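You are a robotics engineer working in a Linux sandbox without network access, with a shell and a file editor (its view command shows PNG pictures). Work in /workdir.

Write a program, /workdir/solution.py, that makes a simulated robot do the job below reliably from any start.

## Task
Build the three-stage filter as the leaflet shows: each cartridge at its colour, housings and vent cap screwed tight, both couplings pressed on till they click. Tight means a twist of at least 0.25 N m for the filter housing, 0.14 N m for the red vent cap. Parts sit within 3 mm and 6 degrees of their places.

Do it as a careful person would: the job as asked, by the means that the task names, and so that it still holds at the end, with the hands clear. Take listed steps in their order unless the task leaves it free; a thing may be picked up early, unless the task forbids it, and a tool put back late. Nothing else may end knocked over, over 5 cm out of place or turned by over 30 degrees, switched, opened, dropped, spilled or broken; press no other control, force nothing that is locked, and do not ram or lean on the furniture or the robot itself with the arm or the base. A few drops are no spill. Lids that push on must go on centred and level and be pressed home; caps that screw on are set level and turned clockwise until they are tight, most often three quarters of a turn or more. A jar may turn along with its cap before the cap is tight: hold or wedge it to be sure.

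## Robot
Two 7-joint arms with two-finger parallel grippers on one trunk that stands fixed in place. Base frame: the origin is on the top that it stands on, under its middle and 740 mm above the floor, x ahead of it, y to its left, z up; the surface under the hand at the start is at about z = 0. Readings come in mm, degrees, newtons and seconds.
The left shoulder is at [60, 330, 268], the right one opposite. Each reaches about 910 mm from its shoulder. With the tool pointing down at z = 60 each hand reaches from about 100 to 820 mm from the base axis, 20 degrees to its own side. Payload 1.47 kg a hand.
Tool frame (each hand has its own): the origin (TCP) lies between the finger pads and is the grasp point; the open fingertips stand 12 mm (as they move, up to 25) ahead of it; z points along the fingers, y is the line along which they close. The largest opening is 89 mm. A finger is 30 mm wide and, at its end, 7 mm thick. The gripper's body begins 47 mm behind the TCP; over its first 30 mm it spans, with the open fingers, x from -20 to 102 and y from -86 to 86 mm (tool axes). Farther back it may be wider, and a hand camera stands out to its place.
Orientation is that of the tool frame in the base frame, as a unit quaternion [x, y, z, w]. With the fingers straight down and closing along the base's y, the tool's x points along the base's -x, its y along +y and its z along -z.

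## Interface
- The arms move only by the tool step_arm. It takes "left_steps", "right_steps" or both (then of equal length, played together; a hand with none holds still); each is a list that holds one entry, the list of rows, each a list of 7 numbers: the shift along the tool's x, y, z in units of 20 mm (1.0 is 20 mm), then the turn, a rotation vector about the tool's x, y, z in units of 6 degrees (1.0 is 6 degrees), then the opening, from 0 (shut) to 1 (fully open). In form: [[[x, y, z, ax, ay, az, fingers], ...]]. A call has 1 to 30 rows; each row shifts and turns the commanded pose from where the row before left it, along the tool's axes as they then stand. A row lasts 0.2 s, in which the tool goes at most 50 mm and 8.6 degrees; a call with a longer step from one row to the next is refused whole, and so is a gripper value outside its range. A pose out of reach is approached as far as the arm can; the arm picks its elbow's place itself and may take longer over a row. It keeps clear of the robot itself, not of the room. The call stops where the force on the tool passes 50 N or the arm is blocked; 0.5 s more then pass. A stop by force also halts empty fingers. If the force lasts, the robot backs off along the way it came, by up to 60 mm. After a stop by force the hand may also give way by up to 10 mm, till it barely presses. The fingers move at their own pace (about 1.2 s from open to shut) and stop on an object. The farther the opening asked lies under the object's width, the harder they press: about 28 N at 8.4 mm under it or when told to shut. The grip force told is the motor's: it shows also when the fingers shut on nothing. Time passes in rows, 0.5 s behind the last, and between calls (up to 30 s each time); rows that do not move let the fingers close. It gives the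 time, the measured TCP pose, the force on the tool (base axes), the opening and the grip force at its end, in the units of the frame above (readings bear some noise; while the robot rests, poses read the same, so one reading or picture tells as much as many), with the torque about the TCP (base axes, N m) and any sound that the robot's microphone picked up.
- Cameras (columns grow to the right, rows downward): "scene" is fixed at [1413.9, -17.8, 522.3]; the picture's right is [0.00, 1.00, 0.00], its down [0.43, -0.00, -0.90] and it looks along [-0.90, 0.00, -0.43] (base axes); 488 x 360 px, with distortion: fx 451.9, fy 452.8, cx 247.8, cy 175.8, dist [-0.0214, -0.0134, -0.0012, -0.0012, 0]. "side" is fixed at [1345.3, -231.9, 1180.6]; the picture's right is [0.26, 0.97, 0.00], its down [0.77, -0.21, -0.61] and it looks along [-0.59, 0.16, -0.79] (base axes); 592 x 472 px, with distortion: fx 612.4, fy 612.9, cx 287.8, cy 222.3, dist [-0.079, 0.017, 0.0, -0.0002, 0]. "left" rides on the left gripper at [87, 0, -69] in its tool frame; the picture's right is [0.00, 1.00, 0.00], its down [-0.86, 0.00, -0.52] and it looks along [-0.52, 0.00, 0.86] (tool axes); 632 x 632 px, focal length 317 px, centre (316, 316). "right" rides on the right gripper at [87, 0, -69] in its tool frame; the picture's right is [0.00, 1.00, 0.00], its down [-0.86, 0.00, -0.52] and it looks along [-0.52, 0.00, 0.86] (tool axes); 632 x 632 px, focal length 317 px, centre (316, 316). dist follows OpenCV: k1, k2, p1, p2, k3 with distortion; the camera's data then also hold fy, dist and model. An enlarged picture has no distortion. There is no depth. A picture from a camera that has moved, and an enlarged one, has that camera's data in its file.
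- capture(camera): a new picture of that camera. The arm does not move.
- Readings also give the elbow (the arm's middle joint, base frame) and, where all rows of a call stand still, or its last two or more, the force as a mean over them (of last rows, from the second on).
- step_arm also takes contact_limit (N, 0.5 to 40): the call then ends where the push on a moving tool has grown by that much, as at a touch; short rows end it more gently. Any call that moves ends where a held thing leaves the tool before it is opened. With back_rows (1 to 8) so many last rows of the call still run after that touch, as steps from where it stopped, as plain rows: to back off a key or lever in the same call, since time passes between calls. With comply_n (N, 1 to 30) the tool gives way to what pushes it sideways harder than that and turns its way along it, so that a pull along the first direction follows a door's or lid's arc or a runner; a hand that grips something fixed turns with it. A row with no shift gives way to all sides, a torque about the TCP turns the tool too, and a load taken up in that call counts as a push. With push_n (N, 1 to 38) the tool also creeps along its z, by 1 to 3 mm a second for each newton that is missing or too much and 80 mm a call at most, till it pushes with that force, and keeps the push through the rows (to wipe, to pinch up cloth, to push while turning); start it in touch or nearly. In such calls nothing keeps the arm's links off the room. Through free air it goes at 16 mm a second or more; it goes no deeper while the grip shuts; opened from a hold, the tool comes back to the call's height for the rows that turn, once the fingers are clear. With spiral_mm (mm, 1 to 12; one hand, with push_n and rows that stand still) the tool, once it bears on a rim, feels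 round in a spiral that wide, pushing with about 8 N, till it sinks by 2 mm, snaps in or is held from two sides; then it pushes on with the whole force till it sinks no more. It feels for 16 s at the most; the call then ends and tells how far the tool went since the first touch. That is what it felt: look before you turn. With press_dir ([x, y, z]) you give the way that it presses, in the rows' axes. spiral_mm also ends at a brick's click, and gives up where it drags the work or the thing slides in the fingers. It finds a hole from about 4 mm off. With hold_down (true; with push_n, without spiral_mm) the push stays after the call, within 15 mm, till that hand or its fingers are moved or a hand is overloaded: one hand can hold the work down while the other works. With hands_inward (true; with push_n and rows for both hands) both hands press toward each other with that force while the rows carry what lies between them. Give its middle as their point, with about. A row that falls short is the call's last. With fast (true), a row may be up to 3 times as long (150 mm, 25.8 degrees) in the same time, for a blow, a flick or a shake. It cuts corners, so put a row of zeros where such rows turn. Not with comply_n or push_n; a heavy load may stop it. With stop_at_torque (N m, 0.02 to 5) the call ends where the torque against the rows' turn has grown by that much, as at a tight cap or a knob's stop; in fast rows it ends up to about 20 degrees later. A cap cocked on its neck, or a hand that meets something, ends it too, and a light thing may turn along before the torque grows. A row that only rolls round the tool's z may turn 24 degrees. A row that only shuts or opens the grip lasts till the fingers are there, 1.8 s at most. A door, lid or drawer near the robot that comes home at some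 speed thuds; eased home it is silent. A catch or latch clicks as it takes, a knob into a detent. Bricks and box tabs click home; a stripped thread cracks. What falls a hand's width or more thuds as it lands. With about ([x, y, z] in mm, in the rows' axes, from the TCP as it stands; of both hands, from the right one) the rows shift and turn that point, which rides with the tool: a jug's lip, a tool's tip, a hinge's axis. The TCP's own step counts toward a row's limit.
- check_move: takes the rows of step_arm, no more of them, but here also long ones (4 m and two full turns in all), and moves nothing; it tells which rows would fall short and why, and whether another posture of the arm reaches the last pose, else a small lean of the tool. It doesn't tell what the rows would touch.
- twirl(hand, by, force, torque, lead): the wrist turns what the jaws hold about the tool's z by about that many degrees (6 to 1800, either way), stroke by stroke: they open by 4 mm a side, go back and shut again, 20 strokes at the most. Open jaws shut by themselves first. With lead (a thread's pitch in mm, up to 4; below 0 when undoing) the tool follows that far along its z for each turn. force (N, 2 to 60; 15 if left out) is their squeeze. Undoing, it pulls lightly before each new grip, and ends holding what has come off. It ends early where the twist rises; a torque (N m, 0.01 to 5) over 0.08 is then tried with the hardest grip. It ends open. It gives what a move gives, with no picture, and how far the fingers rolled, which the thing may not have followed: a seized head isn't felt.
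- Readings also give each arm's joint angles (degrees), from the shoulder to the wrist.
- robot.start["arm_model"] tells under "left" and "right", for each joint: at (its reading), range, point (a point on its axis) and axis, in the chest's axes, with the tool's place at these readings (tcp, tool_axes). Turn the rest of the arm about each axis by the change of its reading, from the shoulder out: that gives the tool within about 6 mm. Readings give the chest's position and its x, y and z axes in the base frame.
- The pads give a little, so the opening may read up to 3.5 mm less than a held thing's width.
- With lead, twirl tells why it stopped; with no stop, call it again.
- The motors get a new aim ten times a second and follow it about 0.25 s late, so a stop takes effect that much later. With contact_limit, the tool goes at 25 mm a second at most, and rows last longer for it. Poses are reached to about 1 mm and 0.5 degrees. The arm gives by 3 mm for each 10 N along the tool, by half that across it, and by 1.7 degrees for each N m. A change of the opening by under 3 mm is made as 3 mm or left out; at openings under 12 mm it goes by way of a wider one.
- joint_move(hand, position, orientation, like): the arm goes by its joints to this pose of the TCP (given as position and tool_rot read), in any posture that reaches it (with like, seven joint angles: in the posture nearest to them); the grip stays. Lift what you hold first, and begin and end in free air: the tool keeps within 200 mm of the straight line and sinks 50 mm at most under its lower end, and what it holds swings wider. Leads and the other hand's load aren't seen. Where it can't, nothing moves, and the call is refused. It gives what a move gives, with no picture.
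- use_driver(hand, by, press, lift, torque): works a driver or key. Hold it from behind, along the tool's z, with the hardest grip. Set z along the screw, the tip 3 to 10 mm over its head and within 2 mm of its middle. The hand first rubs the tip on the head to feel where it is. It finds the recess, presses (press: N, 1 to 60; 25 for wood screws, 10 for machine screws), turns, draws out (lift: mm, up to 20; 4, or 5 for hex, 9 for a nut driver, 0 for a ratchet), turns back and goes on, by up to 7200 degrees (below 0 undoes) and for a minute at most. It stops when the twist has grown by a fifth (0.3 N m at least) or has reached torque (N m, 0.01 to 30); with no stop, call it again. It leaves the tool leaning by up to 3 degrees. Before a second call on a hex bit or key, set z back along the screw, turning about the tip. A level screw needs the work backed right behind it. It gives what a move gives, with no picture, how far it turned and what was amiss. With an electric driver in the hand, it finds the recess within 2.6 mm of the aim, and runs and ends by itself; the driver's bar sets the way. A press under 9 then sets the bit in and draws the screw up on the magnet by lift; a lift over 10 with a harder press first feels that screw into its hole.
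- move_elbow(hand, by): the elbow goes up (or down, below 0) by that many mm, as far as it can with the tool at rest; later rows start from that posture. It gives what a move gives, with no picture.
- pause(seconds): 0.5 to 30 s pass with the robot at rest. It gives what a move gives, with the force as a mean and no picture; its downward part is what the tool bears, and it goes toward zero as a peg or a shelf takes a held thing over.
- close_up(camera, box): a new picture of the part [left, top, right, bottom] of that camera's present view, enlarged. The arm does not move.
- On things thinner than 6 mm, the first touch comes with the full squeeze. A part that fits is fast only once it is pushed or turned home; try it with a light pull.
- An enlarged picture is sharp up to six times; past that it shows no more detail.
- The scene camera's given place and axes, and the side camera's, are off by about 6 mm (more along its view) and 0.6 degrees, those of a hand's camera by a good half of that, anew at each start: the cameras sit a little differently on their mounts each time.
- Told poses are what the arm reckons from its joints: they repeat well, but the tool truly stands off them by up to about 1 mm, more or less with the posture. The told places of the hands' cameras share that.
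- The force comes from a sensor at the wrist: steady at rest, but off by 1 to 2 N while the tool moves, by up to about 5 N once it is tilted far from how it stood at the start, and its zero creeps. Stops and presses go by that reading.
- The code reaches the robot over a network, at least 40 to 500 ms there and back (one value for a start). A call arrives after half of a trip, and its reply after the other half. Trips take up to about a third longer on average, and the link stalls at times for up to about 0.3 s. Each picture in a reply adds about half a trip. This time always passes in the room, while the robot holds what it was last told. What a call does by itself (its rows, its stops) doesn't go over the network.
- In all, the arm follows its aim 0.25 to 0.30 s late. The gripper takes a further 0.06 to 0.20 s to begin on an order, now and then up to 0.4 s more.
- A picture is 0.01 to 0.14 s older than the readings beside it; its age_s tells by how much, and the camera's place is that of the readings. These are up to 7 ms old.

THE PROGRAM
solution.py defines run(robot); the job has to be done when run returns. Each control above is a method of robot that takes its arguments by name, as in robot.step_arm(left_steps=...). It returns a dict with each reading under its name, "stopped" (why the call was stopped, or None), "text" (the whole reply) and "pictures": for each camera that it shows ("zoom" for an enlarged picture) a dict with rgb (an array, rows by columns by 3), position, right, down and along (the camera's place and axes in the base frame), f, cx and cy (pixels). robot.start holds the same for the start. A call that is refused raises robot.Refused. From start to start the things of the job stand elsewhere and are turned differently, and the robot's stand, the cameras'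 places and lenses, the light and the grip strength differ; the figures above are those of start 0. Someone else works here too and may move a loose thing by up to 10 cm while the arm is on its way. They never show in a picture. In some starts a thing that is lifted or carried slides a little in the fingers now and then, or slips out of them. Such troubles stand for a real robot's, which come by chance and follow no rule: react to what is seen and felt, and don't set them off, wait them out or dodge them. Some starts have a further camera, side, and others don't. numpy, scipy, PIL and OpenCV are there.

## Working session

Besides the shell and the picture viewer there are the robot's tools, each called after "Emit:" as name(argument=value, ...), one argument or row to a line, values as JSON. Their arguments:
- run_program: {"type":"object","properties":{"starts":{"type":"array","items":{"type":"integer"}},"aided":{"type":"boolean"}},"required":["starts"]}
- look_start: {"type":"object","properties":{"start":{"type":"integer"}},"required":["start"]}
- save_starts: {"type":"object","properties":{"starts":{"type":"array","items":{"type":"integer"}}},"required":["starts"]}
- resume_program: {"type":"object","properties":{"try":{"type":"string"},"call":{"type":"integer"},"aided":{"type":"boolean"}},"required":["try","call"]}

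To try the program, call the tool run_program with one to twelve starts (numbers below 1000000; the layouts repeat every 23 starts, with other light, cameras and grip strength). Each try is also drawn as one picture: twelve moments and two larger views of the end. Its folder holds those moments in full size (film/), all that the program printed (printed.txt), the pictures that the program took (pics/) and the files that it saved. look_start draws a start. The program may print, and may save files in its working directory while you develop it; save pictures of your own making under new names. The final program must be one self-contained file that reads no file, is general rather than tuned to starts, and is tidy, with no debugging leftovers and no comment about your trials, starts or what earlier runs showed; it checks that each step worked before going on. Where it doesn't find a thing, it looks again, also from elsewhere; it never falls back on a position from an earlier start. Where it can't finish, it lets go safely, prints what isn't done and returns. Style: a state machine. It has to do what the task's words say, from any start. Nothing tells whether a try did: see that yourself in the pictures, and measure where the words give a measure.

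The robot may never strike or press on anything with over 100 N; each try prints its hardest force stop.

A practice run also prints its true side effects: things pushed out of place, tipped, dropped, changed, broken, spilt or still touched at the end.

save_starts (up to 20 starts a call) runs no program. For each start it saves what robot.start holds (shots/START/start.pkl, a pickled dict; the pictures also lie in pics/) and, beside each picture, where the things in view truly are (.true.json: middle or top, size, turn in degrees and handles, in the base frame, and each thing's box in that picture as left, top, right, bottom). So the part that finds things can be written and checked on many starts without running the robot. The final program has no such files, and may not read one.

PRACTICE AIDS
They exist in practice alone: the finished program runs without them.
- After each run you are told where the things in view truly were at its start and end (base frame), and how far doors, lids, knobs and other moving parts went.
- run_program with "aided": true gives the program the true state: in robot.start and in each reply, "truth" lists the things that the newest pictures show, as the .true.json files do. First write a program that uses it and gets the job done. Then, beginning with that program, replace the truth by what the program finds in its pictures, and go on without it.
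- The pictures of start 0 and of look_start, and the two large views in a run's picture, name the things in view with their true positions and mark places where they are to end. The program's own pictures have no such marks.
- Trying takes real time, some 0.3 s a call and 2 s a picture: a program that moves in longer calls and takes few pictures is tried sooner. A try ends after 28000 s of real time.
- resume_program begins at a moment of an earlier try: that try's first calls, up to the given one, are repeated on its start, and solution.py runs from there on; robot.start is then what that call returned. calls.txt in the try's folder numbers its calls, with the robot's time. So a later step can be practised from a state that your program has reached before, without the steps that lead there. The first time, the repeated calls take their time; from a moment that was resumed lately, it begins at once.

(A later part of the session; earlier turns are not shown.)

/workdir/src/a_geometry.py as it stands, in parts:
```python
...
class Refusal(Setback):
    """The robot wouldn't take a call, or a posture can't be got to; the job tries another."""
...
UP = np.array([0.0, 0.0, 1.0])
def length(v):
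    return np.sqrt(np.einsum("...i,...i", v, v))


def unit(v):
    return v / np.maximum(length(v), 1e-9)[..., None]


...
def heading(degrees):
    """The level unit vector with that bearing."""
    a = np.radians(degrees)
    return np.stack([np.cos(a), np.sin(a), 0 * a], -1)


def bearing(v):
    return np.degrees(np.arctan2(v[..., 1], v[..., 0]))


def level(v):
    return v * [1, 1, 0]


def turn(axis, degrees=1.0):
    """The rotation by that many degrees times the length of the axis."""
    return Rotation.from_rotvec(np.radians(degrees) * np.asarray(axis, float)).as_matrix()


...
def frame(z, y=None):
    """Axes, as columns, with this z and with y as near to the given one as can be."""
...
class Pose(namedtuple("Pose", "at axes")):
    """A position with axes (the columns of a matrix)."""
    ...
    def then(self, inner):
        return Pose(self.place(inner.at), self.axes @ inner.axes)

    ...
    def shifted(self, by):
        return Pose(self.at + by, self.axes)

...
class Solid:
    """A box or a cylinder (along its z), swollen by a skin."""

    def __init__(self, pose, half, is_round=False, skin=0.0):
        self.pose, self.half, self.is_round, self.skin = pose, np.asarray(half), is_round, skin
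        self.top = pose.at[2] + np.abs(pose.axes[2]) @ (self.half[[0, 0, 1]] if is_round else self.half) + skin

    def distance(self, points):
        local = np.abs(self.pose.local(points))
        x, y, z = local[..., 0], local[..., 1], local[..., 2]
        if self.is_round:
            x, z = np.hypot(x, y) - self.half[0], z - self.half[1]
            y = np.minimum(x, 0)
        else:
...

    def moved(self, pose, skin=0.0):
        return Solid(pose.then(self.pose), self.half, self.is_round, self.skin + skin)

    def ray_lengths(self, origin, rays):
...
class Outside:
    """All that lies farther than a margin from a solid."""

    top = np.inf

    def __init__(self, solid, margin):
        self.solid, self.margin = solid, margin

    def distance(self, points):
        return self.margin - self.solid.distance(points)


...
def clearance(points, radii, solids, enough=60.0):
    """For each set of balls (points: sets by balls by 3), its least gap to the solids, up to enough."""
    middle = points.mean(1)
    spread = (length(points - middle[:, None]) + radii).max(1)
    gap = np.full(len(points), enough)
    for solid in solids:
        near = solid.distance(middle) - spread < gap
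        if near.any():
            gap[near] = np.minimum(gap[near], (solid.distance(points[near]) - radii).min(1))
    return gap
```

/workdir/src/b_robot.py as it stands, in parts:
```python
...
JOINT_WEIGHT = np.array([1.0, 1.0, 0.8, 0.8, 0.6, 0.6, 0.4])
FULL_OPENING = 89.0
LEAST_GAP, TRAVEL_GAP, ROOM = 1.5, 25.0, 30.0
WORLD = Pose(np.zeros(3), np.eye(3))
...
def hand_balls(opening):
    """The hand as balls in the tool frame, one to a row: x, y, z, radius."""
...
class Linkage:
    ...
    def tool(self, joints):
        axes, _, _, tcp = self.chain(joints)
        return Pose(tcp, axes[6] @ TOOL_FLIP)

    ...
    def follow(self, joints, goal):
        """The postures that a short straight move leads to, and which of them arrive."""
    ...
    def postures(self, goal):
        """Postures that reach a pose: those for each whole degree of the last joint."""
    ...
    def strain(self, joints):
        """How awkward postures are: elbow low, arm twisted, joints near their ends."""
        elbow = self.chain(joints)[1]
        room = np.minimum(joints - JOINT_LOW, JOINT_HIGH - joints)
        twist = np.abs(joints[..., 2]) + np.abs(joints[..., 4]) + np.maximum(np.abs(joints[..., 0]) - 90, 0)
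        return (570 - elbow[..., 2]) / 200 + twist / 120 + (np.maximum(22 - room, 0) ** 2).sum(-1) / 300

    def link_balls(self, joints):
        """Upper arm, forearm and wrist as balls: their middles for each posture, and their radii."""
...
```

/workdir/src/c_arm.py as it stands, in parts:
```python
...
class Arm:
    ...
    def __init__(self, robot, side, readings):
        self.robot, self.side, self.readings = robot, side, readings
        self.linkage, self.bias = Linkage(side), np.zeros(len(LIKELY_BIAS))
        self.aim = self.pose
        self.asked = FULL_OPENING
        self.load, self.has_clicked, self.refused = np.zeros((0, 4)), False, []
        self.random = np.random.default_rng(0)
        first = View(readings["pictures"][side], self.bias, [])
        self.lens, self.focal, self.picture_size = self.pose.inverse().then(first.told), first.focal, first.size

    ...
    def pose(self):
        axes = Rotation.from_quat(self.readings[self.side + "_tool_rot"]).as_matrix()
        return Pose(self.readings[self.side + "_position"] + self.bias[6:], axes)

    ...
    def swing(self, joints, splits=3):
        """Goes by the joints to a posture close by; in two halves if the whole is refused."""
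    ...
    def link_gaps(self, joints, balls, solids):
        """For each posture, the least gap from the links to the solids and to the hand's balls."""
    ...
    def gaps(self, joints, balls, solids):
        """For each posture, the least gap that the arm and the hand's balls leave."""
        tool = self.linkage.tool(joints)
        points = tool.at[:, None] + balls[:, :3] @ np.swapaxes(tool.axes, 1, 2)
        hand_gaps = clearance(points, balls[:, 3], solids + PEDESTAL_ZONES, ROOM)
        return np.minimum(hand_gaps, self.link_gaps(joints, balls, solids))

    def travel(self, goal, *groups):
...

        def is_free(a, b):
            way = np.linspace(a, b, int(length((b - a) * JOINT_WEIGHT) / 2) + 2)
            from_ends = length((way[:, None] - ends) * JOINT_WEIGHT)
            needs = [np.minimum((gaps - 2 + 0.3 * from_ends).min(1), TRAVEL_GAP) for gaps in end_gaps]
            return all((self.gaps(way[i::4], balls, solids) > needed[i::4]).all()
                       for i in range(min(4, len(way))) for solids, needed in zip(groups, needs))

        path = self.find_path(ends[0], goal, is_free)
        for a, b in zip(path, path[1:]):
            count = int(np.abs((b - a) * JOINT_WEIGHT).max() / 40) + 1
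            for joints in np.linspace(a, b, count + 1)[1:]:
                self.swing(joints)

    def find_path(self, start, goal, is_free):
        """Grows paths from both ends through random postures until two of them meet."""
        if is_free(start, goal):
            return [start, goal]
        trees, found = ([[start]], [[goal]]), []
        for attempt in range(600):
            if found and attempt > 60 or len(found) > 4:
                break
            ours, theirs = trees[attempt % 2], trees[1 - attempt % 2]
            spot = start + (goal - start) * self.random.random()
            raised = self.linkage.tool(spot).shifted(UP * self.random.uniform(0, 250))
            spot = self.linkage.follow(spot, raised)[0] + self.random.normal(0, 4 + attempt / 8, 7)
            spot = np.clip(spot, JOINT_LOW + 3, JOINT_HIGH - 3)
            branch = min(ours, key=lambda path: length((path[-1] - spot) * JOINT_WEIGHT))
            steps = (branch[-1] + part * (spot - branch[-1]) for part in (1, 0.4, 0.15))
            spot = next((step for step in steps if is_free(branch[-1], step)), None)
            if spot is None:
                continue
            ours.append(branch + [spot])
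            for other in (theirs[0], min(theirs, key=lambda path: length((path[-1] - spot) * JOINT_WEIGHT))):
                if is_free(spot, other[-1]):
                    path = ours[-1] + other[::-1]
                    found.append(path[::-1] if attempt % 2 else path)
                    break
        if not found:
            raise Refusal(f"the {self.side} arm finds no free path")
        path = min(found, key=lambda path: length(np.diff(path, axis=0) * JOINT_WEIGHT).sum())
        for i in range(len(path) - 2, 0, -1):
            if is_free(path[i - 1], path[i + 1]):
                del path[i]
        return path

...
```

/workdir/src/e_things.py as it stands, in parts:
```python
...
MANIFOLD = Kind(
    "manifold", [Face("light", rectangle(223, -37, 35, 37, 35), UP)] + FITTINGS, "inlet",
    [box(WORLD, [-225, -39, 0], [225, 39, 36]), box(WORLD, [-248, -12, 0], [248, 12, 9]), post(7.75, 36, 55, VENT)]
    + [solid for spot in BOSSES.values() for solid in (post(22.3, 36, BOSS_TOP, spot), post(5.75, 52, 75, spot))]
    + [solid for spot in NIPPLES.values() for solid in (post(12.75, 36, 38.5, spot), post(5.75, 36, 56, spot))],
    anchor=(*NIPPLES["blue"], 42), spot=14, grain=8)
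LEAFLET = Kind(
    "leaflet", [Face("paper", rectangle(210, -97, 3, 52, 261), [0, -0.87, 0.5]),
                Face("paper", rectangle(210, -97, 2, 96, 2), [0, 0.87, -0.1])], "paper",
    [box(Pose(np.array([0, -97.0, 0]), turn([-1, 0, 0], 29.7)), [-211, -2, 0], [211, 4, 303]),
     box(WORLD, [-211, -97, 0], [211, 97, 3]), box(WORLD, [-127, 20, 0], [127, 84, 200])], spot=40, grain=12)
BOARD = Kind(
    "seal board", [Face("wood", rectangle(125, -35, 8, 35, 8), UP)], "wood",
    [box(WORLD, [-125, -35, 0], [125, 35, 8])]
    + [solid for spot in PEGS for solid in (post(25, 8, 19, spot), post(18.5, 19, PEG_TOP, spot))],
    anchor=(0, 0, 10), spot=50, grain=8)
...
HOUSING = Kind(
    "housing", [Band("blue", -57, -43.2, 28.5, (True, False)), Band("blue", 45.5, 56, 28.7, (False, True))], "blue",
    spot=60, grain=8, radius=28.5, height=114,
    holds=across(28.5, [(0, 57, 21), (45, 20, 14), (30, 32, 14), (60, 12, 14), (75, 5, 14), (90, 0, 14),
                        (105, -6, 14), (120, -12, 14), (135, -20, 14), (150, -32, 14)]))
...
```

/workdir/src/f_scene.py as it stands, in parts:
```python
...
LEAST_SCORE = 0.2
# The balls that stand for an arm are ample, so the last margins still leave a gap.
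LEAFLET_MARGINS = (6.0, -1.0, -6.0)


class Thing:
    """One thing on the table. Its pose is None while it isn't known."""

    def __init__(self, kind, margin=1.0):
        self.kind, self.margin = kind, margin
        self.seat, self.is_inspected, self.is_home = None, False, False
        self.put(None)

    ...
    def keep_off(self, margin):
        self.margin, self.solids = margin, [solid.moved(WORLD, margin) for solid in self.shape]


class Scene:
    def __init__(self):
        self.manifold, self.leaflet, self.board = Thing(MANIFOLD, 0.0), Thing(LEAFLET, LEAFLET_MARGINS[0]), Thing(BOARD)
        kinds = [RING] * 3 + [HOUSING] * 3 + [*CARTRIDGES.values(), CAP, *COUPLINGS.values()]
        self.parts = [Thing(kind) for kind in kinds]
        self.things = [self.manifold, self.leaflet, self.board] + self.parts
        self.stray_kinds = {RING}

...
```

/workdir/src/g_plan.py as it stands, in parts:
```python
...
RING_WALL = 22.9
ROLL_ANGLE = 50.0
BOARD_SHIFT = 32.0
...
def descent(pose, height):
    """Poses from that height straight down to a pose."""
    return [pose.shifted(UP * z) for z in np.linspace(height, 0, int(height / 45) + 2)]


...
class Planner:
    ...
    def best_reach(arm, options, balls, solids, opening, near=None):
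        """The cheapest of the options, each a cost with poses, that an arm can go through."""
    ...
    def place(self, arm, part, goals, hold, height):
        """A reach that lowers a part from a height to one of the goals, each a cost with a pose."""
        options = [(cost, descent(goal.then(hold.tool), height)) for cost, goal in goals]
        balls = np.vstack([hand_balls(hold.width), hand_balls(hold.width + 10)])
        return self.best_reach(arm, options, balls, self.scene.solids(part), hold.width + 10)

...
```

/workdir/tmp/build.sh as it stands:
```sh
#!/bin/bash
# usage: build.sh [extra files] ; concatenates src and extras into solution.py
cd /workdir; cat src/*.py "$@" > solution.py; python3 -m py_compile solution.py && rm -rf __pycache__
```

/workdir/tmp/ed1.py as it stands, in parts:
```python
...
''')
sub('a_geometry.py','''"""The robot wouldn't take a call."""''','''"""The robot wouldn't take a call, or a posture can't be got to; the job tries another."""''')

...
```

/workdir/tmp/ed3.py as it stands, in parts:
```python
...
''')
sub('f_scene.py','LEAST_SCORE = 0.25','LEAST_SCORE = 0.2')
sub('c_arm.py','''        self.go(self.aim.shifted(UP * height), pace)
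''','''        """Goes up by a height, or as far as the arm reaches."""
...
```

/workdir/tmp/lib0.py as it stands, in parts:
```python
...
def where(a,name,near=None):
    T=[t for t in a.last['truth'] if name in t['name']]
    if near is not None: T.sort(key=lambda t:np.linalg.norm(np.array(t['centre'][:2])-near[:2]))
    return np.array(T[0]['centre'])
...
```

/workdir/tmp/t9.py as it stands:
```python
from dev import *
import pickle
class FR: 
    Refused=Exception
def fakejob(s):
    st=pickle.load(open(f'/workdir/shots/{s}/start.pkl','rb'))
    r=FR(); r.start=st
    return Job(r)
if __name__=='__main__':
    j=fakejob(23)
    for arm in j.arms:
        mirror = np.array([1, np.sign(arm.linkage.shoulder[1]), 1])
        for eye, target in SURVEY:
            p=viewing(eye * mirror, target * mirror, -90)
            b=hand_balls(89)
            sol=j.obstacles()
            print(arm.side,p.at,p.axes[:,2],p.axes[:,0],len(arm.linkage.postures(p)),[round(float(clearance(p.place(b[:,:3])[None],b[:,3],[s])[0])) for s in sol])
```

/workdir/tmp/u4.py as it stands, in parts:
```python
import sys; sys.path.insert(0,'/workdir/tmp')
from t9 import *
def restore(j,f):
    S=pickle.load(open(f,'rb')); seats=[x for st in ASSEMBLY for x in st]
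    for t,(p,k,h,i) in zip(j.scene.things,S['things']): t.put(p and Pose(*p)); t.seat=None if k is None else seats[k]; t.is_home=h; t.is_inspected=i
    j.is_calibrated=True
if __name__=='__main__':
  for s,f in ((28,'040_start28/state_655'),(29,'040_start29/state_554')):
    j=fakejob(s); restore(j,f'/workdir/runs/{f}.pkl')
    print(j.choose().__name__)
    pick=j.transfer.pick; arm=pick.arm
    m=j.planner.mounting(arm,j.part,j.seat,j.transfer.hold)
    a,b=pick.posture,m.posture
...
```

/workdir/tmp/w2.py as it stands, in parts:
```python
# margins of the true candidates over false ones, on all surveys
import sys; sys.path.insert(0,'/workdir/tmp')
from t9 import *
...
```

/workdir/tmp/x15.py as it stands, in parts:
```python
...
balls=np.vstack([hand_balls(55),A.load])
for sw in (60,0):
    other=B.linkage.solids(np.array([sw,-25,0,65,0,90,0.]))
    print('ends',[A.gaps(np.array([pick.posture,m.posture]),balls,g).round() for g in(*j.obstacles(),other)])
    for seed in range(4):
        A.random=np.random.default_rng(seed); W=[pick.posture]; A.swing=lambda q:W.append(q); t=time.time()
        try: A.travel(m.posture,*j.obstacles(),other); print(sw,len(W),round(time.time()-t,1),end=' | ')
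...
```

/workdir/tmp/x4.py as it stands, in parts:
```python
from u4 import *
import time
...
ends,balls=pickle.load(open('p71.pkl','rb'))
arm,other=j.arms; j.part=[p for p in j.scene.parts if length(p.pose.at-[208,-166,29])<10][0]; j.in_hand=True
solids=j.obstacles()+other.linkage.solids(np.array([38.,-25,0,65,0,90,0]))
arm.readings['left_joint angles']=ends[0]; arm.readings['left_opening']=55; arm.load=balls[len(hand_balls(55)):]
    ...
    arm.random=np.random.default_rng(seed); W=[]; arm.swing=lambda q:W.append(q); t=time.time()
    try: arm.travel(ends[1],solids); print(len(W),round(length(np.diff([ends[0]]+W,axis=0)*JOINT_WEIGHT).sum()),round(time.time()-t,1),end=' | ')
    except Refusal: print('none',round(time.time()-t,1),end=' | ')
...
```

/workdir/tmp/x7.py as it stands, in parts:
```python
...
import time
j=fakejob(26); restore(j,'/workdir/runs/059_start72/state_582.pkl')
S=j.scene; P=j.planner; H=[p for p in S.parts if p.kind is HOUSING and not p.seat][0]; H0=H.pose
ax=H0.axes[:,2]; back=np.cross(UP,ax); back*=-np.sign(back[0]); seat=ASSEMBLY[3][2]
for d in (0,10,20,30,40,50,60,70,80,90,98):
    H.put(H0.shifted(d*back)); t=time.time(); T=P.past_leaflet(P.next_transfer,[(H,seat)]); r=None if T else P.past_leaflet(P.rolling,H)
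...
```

```bash
cd /workdir; python3 - <<'E'
import sys; sys.path.insert(0,'/workdir/tmp'); from ed import sub
sub('c_arm.py','''        def is_free(a, b):
            way = np.linspace(a, b, int(length((b - a) * JOINT_WEIGHT) / 2) + 2)
            from_ends = length((way[:, None] - ends) * JOINT_WEIGHT)
            needs = [np.minimum((gaps - 2 + 0.3 * from_ends).min(1), TRAVEL_GAP) for gaps in end_gaps]
            return all((self.gaps(way[i::4], balls, solids) > needed[i::4]).all()
                       for i in range(min(4, len(way))) for solids, needed in zip(groups, needs))

        path = self.find_path(ends[0], goal, is_free)
        for a, b in zip(path, path[1:]):
            count = int(np.abs((b - a) * JOINT_WEIGHT).max() / 40) + 1
''','''        def is_free(a, b):
            way = np.linspace(a, b, int(length((b - a) * JOINT_WEIGHT) / 2) + 2)
            from_ends = length((way[:, None] - ends) * JOINT_WEIGHT)
            needs = [np.minimum((gaps - 2 + 0.3 * from_ends).min(1), margin) for gaps in end_gaps]
            return all((self.gaps(way[i::4], balls, solids) > needed[i::4]).all()
                       for i in range(min(4, len(way))) for solids, needed in zip(groups, needs))

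        # The arm keeps closer to short strides, so they may pass closer.
        for margin, stride in ((TRAVEL_GAP, 40), (TRAVEL_GAP / 2, 15)):
            path = self.find_path(ends[0], goal, is_free)
            if path:
                break
        else:
            raise Refusal(f"the {self.side} arm finds no free path")
        for a, b in zip(path, path[1:]):
            count = int(np.abs((b - a) * JOINT_WEIGHT).max() / stride) + 1
''')
sub('c_arm.py','''        if not found:
            raise Refusal(f"the {self.side} arm finds no free path")
        path = min(found, key=lambda path: length(np.diff(path, axis=0) * JOINT_WEIGHT).sum())
''','''        path = min(found, key=lambda path: length(np.diff(path, axis=0) * JOINT_WEIGHT).sum(), default=[])
''')
E
cd tmp; sed -i 's/for sw in (60,0)/for sw in (60,)/; s/range(4)/range(10)/; /^T=np/,$d' x15.py; sed -i 's/solids=j.obstacles()+other.linkage.solids(np.array(\[38.,-25,0,65,0,90,0\]))/solids=(*j.obstacles(),other.linkage.solids(np.array([38.,-25,0,65,0,90,0])))/; s/ends\[1\],solids)/ends[1],*solids)/' x4.py; (python3 x15.py | tail -1) & python3 x4.py; wait
```

```text
5 146 1.4 | 5 141 3.0 | 4 132 1.6 | 4 142 2.1 | 6 209 1.6 | 5 205 2.1 | 5 154 2.9 | 6 154 2.0 | 4 140 2.1 | 5 143 1.4 | 
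60 13 16.6 | 60 21 18.0 | 60 19 16.3 | 60 7 6.3 | 60 11 14.2 | 60 10 8.0 | 60 none 19.2 | 60 12 16.4 | 60 none 19.1 | 60 none 19.4 | 
```

```bash
cd /workdir; python3 - <<'E'
import sys; sys.path.insert(0,'/workdir/tmp'); from ed import sub
sub('c_arm.py','''            ours, theirs = trees[attempt % 2], trees[1 - attempt % 2]
            spot = start + (goal - start) * self.random.random()
            raised = self.linkage.tool(spot).shifted(UP * self.random.uniform(0, 250))
            spot = self.linkage.follow(spot, raised)[0] + self.random.normal(0, 4 + attempt / 8, 7)
''','''            ours, theirs = trees[attempt % 2], trees[1 - attempt % 2]
            spot, scatter = start + (goal - start) * self.random.random(), 4 + attempt / 8
            if attempt > 60 and attempt % 4 > 1:
                spot, scatter = ours[self.random.integers(len(ours))][-1], 12
            raised = self.linkage.tool(spot).shifted(UP * self.random.uniform(0, 250))
            spot = self.linkage.follow(spot, raised)[0] + self.random.normal(0, scatter, 7)
''')
E
cd tmp; (python3 x15.py | tail -1) & python3 x4.py; wait
```

```text
5 146 1.5 | 4 157 3.0 | 6 139 1.9 | 5 201 1.5 | 5 137 1.7 | 4 142 1.5 | 5 171 5.2 | 4 141 2.5 | 5 221 1.5 | 5 143 1.4 | 
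60 22 20.8 | 60 none 20.9 | 60 none 21.3 | 60 18 19.9 | 60 none 19.7 | 60 none 21.2 | 60 none 21.5 | 60 19 20.8 | 60 12 11.5 | 60 none 22.4 | 
```

```bash
cd /workdir; python3 - <<'E'
import sys; sys.path.insert(0,'/workdir/tmp'); from ed import sub
sub('c_arm.py','''            if attempt > 60 and attempt % 4 > 1:
                spot, scatter = ours[self.random.integers(len(ours))][-1], 12
            raised = self.linkage.tool(spot).shifted(UP * self.random.uniform(0, 250))
''','''            if attempt > 60 and attempt % 3 == 0:
                spot, scatter = self.random.choice(self.trail), 8
            raised = self.linkage.tool(spot).shifted(UP * self.random.uniform(0, 250))
''')
sub('c_arm.py','''        """Grows paths from both ends through random postures until two of them meet."""''','''        """Grows paths from both ends through random postures, some near the way it came, until two of them meet."""''')
sub('c_arm.py','''        for a, b in zip(path, path[1:]):
            count = int(np.abs((b - a) * JOINT_WEIGHT).max() / stride) + 1
            for joints in np.linspace(a, b, count + 1)[1:]:
                self.swing(joints)
''','''        self.trail = [ends[0]]
        for a, b in zip(path, path[1:]):
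            count = int(np.abs((b - a) * JOINT_WEIGHT).max() / stride) + 1
            for joints in np.linspace(a, b, count + 1)[1:]:
                self.swing(joints)
                self.trail.append(joints)
''')
sub('c_arm.py','''        self.aim = self.pose
        self.asked = FULL_OPENING
''','''        self.aim, self.asked, self.trail = self.pose, FULL_OPENING, [self.joints]
''')
E
cd tmp; sed -i 's/^        A.random=np/        A.trail=[[16,-21,110,128,13,91,-15],[35,-31,88,132,32,115,-15],[63,-39,61,144,33,115,-28],[82,-48,30,141,27,106,-60],[102,-58,0,138,21,97,-91],[65,-42,8,128,23,103,-83],[29,-25,17,118,25,109,-76.],[-7,-9,25,108,28,115,-68],[-14,1,-7,133,30,86,-100]]; A.random=np/' x15.py; (python3 x15.py | tail -1) & python3 x4.py; wait
```

```text
5 146 1.5 | 4 198 2.9 | 4 134 1.5 | 5 200 1.8 | 7 230 1.6 | 5 145 2.0 | 6 178 3.0 | 6 146 2.4 | 5 198 2.2 | 5 143 1.4 | 
60 18 13.0 | 60 21 15.2 | 60 11 5.1 | 60 17 11.3 | 60 18 14.0 | 60 18 15.5 | 60 15 13.3 | 60 15 12.1 | 60 13 11.1 | 60 8 6.2 | 
```

```bash
cd /workdir/tmp; grep inspect ../runs/066_start95/log.txt | tail -3 | cut -c1-150; cat > x16.py <<'E'
from u4 import *
import time
j=fakejob(26); restore(j,'/workdir/runs/066_start95/state_570.pkl')
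S=j.scene; P=j.planner; part=[p for p in S.parts if p.kind is HOUSING and not p.seat][0]; print(part.pose.at,S.leaflet.pose.at,bearing(S.leaflet.pose.axes[:,0]))
axis,radius=part.pose.axes[:,2],28.5
for margin in (-1,-6):
  S.leaflet.keep_off(margin)
  for op in (45,):
    balls,solids=hand_balls(op),S.solids(part); tips=balls[balls[:,2]>0,:3]
    for arm in j.arms:
        home=unit(level(arm.linkage.shoulder-part.pose.at)); back=unit(home-axis*(home@axis)); over=np.cross(back,UP); ok=[];kin=0
        for past,along,tilt,yaw,roll in itertools.product((5,-15),(0.2,-0.45,0.45),(42,50,59,68,78),(90,60,120),range(0,360,45)):
            normal,side=turn(over,past)@UP,heading(bearing(home)+yaw)
            axes=frame(turn(side,tilt)@-UP,side)@turn(UP,roll)
            touch=part.pose.place([0,0,along*114])+radius*normal
            tool=Pose(touch-axes@tips[(tips@axes.T@normal).argmin()],axes)
            stroke=turn(over,past/2-ROLL_ANGLE/4)@back*2*radius*np.radians(ROLL_ANGLE)
            poses=descent(tool,50)+[tool.shifted(stroke)]
            if not len(arm.linkage.postures(poses[0])): continue
            kin+=1
            if P.best_reach(arm,[(0,poses)],balls,solids,op): ok.append((past,along,tilt,yaw,roll))
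        print(margin,op,arm.side,kin,ok[:14],len(ok))
E
python3 x16.py
```

```text
  053_inspect housing ok=True sc=0.64 at [889.8 122.7  28.5] tilt 90.0 moved [-0.  0.  0.] 0.0 err [ 1.8  0.7 -0.5] ttilt 90
inspect call 698 t=1606 cpu=117 wall=1299 housing
  054_inspect housing ok=True sc=0.65 at [889.7 122.6  28.5] tilt 90.0 moved [-0. -0.  0.] 0.0 err [ 1.7  0.6 -0.5] ttilt 90
[889.8 123.   28.5] [540.7 174.1   0. ] 7.5581405200295
-1 45 left 619 [] 0
-1 45 right 14 [] 0
-6 45 left 619 [] 0
-6 45 right 14 [] 0
```

```bash
cd /workdir/tmp; cat > x17.py <<'E'
from u4 import *
j=fakejob(26); restore(j,'/workdir/runs/066_start95/state_570.pkl')
S=j.scene; P=j.planner; part=[p for p in S.parts if p.kind is HOUSING and not p.seat][0]
axis,radius=part.pose.axes[:,2],28.5; L=S.leaflet.shape; rest=S.solids(part,S.leaflet); R=[]
for op in (45,10):
    balls=hand_balls(op); tips=balls[balls[:,2]>0,:3]
    for arm in j.arms:
        home=unit(level(arm.linkage.shoulder-part.pose.at)); back=unit(home-axis*(home@axis)); over=np.cross(back,UP)
        for past,along,tilt,yaw,roll in itertools.product((5,-15),(0.2,-0.45,0.45),(35,42,50,59,68,78),(90,60,120,75,105),range(0,360,90)):
            normal,side=turn(over,past)@UP,heading(bearing(home)+yaw)
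            axes=frame(turn(side,tilt)@-UP,side)@turn(UP,roll)
            touch=part.pose.place([0,0,along*114])+radius*normal
            tool=Pose(touch-axes@tips[(tips@axes.T@normal).argmin()],axes)
            stroke=turn(over,past/2-ROLL_ANGLE/4)@back*2*radius*np.radians(ROLL_ANGLE)
            poses=descent(tool,50)+[tool.shifted(stroke)]
            Q=arm.linkage.postures(poses[0])[::3]
            if not len(Q): continue
            H=np.array([p.place(balls[:,:3]) for p in poses])
            if clearance(H,balls[:,3],rest).min()<1.5: continue
            hg=[clearance(H[k][None],balls[:,3],L)[0] for k in range(len(H))]
            g=np.full(len(Q),60.); q=Q; gs=[]
            for p in poses:
                q,good=arm.linkage.follow(q,p); lk,r=arm.linkage.link_balls(q); gk=np.where(good&(arm.link_gaps(q,balls,rest)>1.5),clearance(lk,r,L),-99); g=np.minimum(g,gk); gs.append(gk)
            i=g.argmax(); R.append((round(min(g[i],min(hg)),1),arm.side,op,past,along,tilt,yaw,roll,'hand',np.round(hg).tolist(),'links',np.round([x[i] for x in gs]).tolist(),Q[i].round().tolist(),round(float(arm.linkage.strain(Q[i])),1)))
R.sort(key=lambda r:-r[0])
for r in R[:12]: print(*r)
E
python3 x17.py
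```

```text
-6.9 left 45 5 0.45 68 60 0 hand [48.0, 55.0, 60.0, 35.0] links [-0.0, -3.0, -7.0, 6.0] [-21.0, 102.0, 99.0, 43.0, -58.0, 30.0, -52.0] 3.4
-7.1 left 10 -15 -0.45 68 105 0 hand [45.0, 33.0, 21.0, -5.0] links [8.0, 1.0, -7.0, -6.0] [19.0, 59.0, -3.0, 63.0, -114.0, 18.0, 125.0] 2.0
-8.7 left 45 -15 -0.45 78 105 90 hand [43.0, 30.0, 18.0, -4.0] links [13.0, 5.0, -4.0, -9.0] [17.0, 59.0, 5.0, 64.0, -134.0, 30.0, 48.0] 2.1
-8.8 left 10 -15 -0.45 50 75 90 hand [40.0, 28.0, 15.0, -6.0] links [17.0, 5.0, -9.0, -6.0] [20.0, 60.0, 0.0, 63.0, 42.0, 10.0, -138.0] 1.4
-8.8 left 10 -15 -0.45 50 75 270 hand [40.0, 28.0, 15.0, -6.0] links [17.0, 5.0, -9.0, -6.0] [20.0, 60.0, 0.0, 63.0, 42.0, 10.0, 42.0] 1.4
-9.3 left 45 5 0.45 78 60 0 hand [55.0, 60.0, 60.0, 39.0] links [-7.0, -8.0, -9.0, -3.0] [-11.0, 76.0, 31.0, 46.0, 75.0, 32.0, -118.0] 2.2
-9.3 left 45 -15 -0.45 50 75 0 hand [53.0, 40.0, 28.0, 6.0] links [18.0, 5.0, -9.0, -4.0] [20.0, 60.0, 2.0, 63.0, 37.0, 9.0, -43.0] 1.3
-10.0 left 10 -15 -0.45 50 75 0 hand [40.0, 28.0, 15.0, -6.0] links [14.0, 5.0, -9.0, -10.0] [19.0, 60.0, 1.0, 62.0, 39.0, 11.0, -46.0] 1.3
-10.4 left 10 5 0.45 59 60 0 hand [23.0, 33.0, 40.0, 24.0] links [-4.0, -7.0, -10.0, 2.0] [-21.0, 101.0, 104.0, 44.0, -77.0, 39.0, -37.0] 3.5
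-10.4 left 10 5 0.45 59 60 180 hand [23.0, 33.0, 40.0, 23.0] links [-4.0, -7.0, -10.0, 2.0] [-21.0, 101.0, 104.0, 44.0, -77.0, 39.0, 143.0] 3.5
-10.6 left 45 -15 -0.45 50 120 0 hand [52.0, 44.0, 35.0, -11.0] links [18.0, 7.0, -5.0, -6.0] [6.0, 65.0, 30.0, 54.0, -85.0, 45.0, 82.0] 2.0
-10.6 left 45 -15 -0.45 50 120 180 hand [52.0, 44.0, 35.0, -11.0] links [18.0, 7.0, -5.0, -6.0] [6.0, 65.0, 30.0, 54.0, -85.0, 45.0, -98.0] 2.0
```

```bash
cd /workdir; grep -n "keep_off\|LEAFLET_MARGINS\|\.margin\|\.moved(" src/*.py | cut -c1-170; python3 - <<'E'
import sys; sys.path.insert(0,'/workdir/tmp'); from ed import sub
sub('a_geometry.py','''    """A box or a cylinder (along its z), swollen by a skin."""

    def __init__(self, pose, half, is_round=False, skin=0.0):
        self.pose, self.half, self.is_round, self.skin = pose, np.asarray(half), is_round, skin
''','''    """A box or a cylinder (along its z), swollen by a skin. Against it, balls count with a share of their radius."""

    def __init__(self, pose, half, is_round=False, skin=0.0, share=1.0):
        self.pose, self.half, self.is_round, self.skin, self.share = pose, np.asarray(half), is_round, skin, share
''')
sub('a_geometry.py','''    def moved(self, pose, skin=0.0):
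        return Solid(pose.then(self.pose), self.half, self.is_round, self.skin + skin)
''','''    def moved(self, pose, skin=0.0, share=1.0):
        return Solid(pose.then(self.pose), self.half, self.is_round, self.skin + skin, share)
''')
sub('a_geometry.py','''    top = np.inf

''','''    top, share = np.inf, 1.0

''')
sub('a_geometry.py','(solid.distance(points[near]) - radii).min(1)','(solid.distance(points[near]) - solid.share * radii).min(1)')
sub('f_scene.py','''# The balls that stand for an arm are ample, so the last margins still leave a gap.
LEAFLET_MARGINS = (6.0, -1.0, -6.0)
''','''# Margins, each with the share of their radius that the ample balls of an arm count with.
LEAFLET_MARGINS = [(6.0, 1.0), (0.0, 1.0), (0.0, 0.92), (0.0, 0.87), (0.0, 0.82)]
''')
sub('f_scene.py','''    def __init__(self, kind, margin=1.0):
''','''    def __init__(self, kind, margin=(1.0, 1.0)):
''')
sub('f_scene.py','[solid.moved(WORLD, margin) for solid in self.shape]','[solid.moved(WORLD, *margin) for solid in self.shape]')
sub('f_scene.py','''        self.manifold, self.leaflet, self.board = Thing(MANIFOLD, 0.0), Thing(LEAFLET, LEAFLET_MARGINS[0]), Thing(BOARD)
''','''        self.manifold, self.leaflet = Thing(MANIFOLD, (0.0, 1.0)), Thing(LEAFLET, LEAFLET_MARGINS[0])
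        self.board = Thing(BOARD)
''')
E
cd tmp; sed -e "s#059_start72/state_582#066_start95/state_570#" x7.py > x7b.py; sed -i 's/(0,10,20,30,40,50,60,70,80,90,98)/(0,12,25,37,50,58,66,74,82,90)/' x7.py x7b.py; python3 x7.py > a.txt & python3 x7b.py | cut -c1-150; wait; cut -c1-100 a.txt
```

```text
src/a_geometry.py:156:        self.solid, self.margin = solid, margin
src/a_geometry.py:159:        return self.margin - self.solid.distance(points)
src/b_robot.py:29:PEDESTAL_ZONES = [solid.moved(WORLD, 11.0) for solid in PEDESTALS]
src/f_scene.py:6:LEAFLET_MARGINS = (6.0, -1.0, -6.0)
src/f_scene.py:13:        self.kind, self.margin = kind, margin
src/f_scene.py:19:        self.shape = [solid.moved(pose) for solid in self.kind.solids] if pose else []
src/f_scene.py:20:        self.keep_off(self.margin)
src/f_scene.py:22:    def keep_off(self, margin):
src/f_scene.py:23:        self.margin, self.solids = margin, [solid.moved(WORLD, margin) for solid in self.shape]
src/f_scene.py:28:        self.manifold, self.leaflet, self.board = Thing(MANIFOLD, 0.0), Thing(LEAFLET, LEAFLET_MARGINS[0]), Thing(BOARD)
src/g_plan.py:208:        for margin in LEAFLET_MARGINS:
src/g_plan.py:209:            self.scene.leaflet.keep_off(margin)
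0 roll left 4.5 (0.0, 0.87) [-21. 104. 104.  42. -64.  31. -51.] [911.7 205.2  80. ] [-48.    9.6  -8.6] 7
12 roll left 2.6 (0.0, 0.87) [-21. 105. 106.  44. -66.  32. -50.] [909.3 205.7  77.4] [-48.8   9.7   0. ] 7
25 roll left 4.0 (0.0, 0.92) [-21.  95.  96.  43. -73.  46. 147.] [892.9 204.6  83.7] [-48.    9.6  -8.6] 7
37 roll right 3.5 (6.0, 1.0) [ 36.  74. -19.  37. -20.  29.  51.] [838.2  49.7  83.7] [-48.    9.6  -8.6] 7
50 roll right 1.5 (6.0, 1.0) [ 18.  75.  18.  40. -18.  17.  -1.] [851.1  50.5  81.1] [-48.8   9.7   0. ] 7
58 pick left 45 [-13.  73.  37.  41.  20.  59.  52.] None (6.0, 1.0) 1
66 pick left 45 [-9. 66. 20. 47. 39. 60. 45.] None (0.0, 1.0) 2
74 pick right 150 [  23.   70.    1.   43.   74.   39. -119.] [180.  120.   28.5] (0.0, 1.0) 3
82 none
90 none
0 roll left 4.2 (0.0, 0.87) [-22. 102.  98.  44. -57.  29. -52.] [910.5 203.1  80. ] [-48.    9.8  -
12 roll left 2.5 (0.0, 0.92) [-22. 104. 104.  45. -64.  31. -50.] [908.1 203.6  77.4] [-48.7   9.9  
25 roll left 6.0 (6.0, 1.0) [ 16.  58.  10.  60. -68.  37.  -8.] [843.5  92.5  93.8] [-45.8   9.3 -1
37 roll right 3.2 (6.0, 1.0) [   2.   95.   74.   36. -118.   12.   40.] [855.   42.1  77.4] [-48.7 
50 roll right 1.5 (6.0, 1.0) [ 34.  71. -14.  42. -28.  27.  55.] [833.4  48.5  81.1] [-48.7   9.9  
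58 pick left 45 [-12.  72.  34.  41.  22.  59.  51.] None (6.0, 1.0) 1
66 pick left 45 [-2. 65.  3. 46. 55. 64. 41.] None (0.0, 1.0) 2
74 pick left 45 [-2. 62.  4. 51. 55. 63. 39.] None (0.0, 0.87) 4
82 none
90 pick left 45 [-1. 67.  1. 41. 51. 72. 52.] None (0.0, 0.92) 3
```

```bash
cd /workdir; sed -i 's/^ROLL_ANGLE = 50.0/ROLL_ANGLE = 40.0/' src/g_plan.py; for s in 96 108; do grep -v joint_move runs/066_start$s/log.txt | grep -B6 -A9 "SETBACK what" | cut -c1-140; echo; done; tmp/build.sh tmp/z_debug.py
```

```text
  055_fetch green coupling ok=True sc=0.55 at [111.5  93.4  12.5] tilt 90.0 moved [-0.   0.3  0. ] 0.1 err [ 0.5  0.4 -0.5] ttilt 90
    #725 step_arm right [116.1  94.4 127. ] F [-0.1 -0.7 -1.2] o 41.1  
    #726 step_arm right [115.   94.1  40.3] F [ 0.  -0.7 -1.1] o 41.1  
    #727 step_arm right [115.2  94.4  32.1] F [ 0.  -0.6 -1. ] o 41.1  
    #728 step_arm right [115.2  94.4  32. ] F [ 0.1 -0.6 -1. ] o 24.9  
    #729 step_arm right [115.7  93.8 103.7] F [-0.2 -0.8 -1.2] o 0.0 stopped in row 10 (right hand): the held thing left the tool; the comma
SETBACK what the right hand held has slipped out
recover call 729 t=1534 cpu=89 wall=1218 green coupling
    #730 step_arm right [115.7  93.6 103.6] F [-0.1 -0.8 -1.1] o 9.9  
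    #731 step_arm right [115.4  93.8 198.6] F [-0.1 -0.7 -1.1] o 9.9  
choose call 731 t=1540 cpu=89 wall=1221 
survey call 731 t=1540 cpu=89 wall=1221 green coupling
    #736 step_arm left [207.9 187.3 528. ] F [0.8 0.3 0.1] o 88.8  
    #749 step_arm right [ 207.8 -187.3  528.5] F [-0.4 -0.6 -0.9] o 88.8  
  manifold [499.6  -9.7   0. ] 0.02 [[1.0, 2.22, 1.51, 0.16, -0.33, 0.09, -0.79, -0.46, 0.42], [-1.22, 1.47, -4.03, -0.01, -0.05, -0.05, 0.7
look_further call 760 t=1575 cpu=102 wall=1258 green coupling

  029_fetch black cartridge ok=True sc=0.69 at [ 263.3 -227.5   42. ] tilt 0.0 moved [-0.2  0.6  0. ] 0.0 err [0.3 0.5 0. ] ttilt 0
    #336 step_arm left [ 262.7 -227.6  175.1] F [0.2 0.3 0.1] o 51.2  
    #337 step_arm left [ 262.3 -227.5   88.5] F [ 0.2 -0.1  0.2] o 51.2  
    #338 step_arm left [ 262.8 -227.9   80.5] F [ 0.1 -0.1  0.3] o 51.2  
    #339 step_arm left [ 262.8 -228.    80.9] F [ 0.2 -0.1  0.4] o 34.0  
    #340 step_arm left [ 262.8 -227.6  151.8] F [ 0.  -0.2  0.2] o 0.0 stopped in row 10 (left hand): the held thing left the tool; the comm
SETBACK what the left hand held has slipped out
recover call 340 t=694 cpu=57 wall=606 black cartridge
    #341 step_arm left [ 262.9 -227.7  151.8] F [ 0.1 -0.4  0.3] o 9.9  
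    #342 step_arm left [ 262.6 -227.3  240.2] F [ 0.  -0.4  0. ] o 9.9  
choose call 342 t=700 cpu=57 wall=609 
survey call 342 t=700 cpu=57 wall=609 black cartridge
    #345 step_arm left [208.2 187.  528.1] F [ 0.2 -0.2  0.3] o 88.8  
  manifold [450.4  -9.8   0. ] 0.02 [[1.4, -2.24, -0.08, 0.33, -0.06, 0.05, 0.78, 0.01, -0.08], [0.77, -0.79, 2.04, 0.12, 0.08, -0.18, -0.78
look_further call 369 t=732 cpu=72 wall=652 black cartridge
choose call 369 t=732 cpu=72 wall=652 
```

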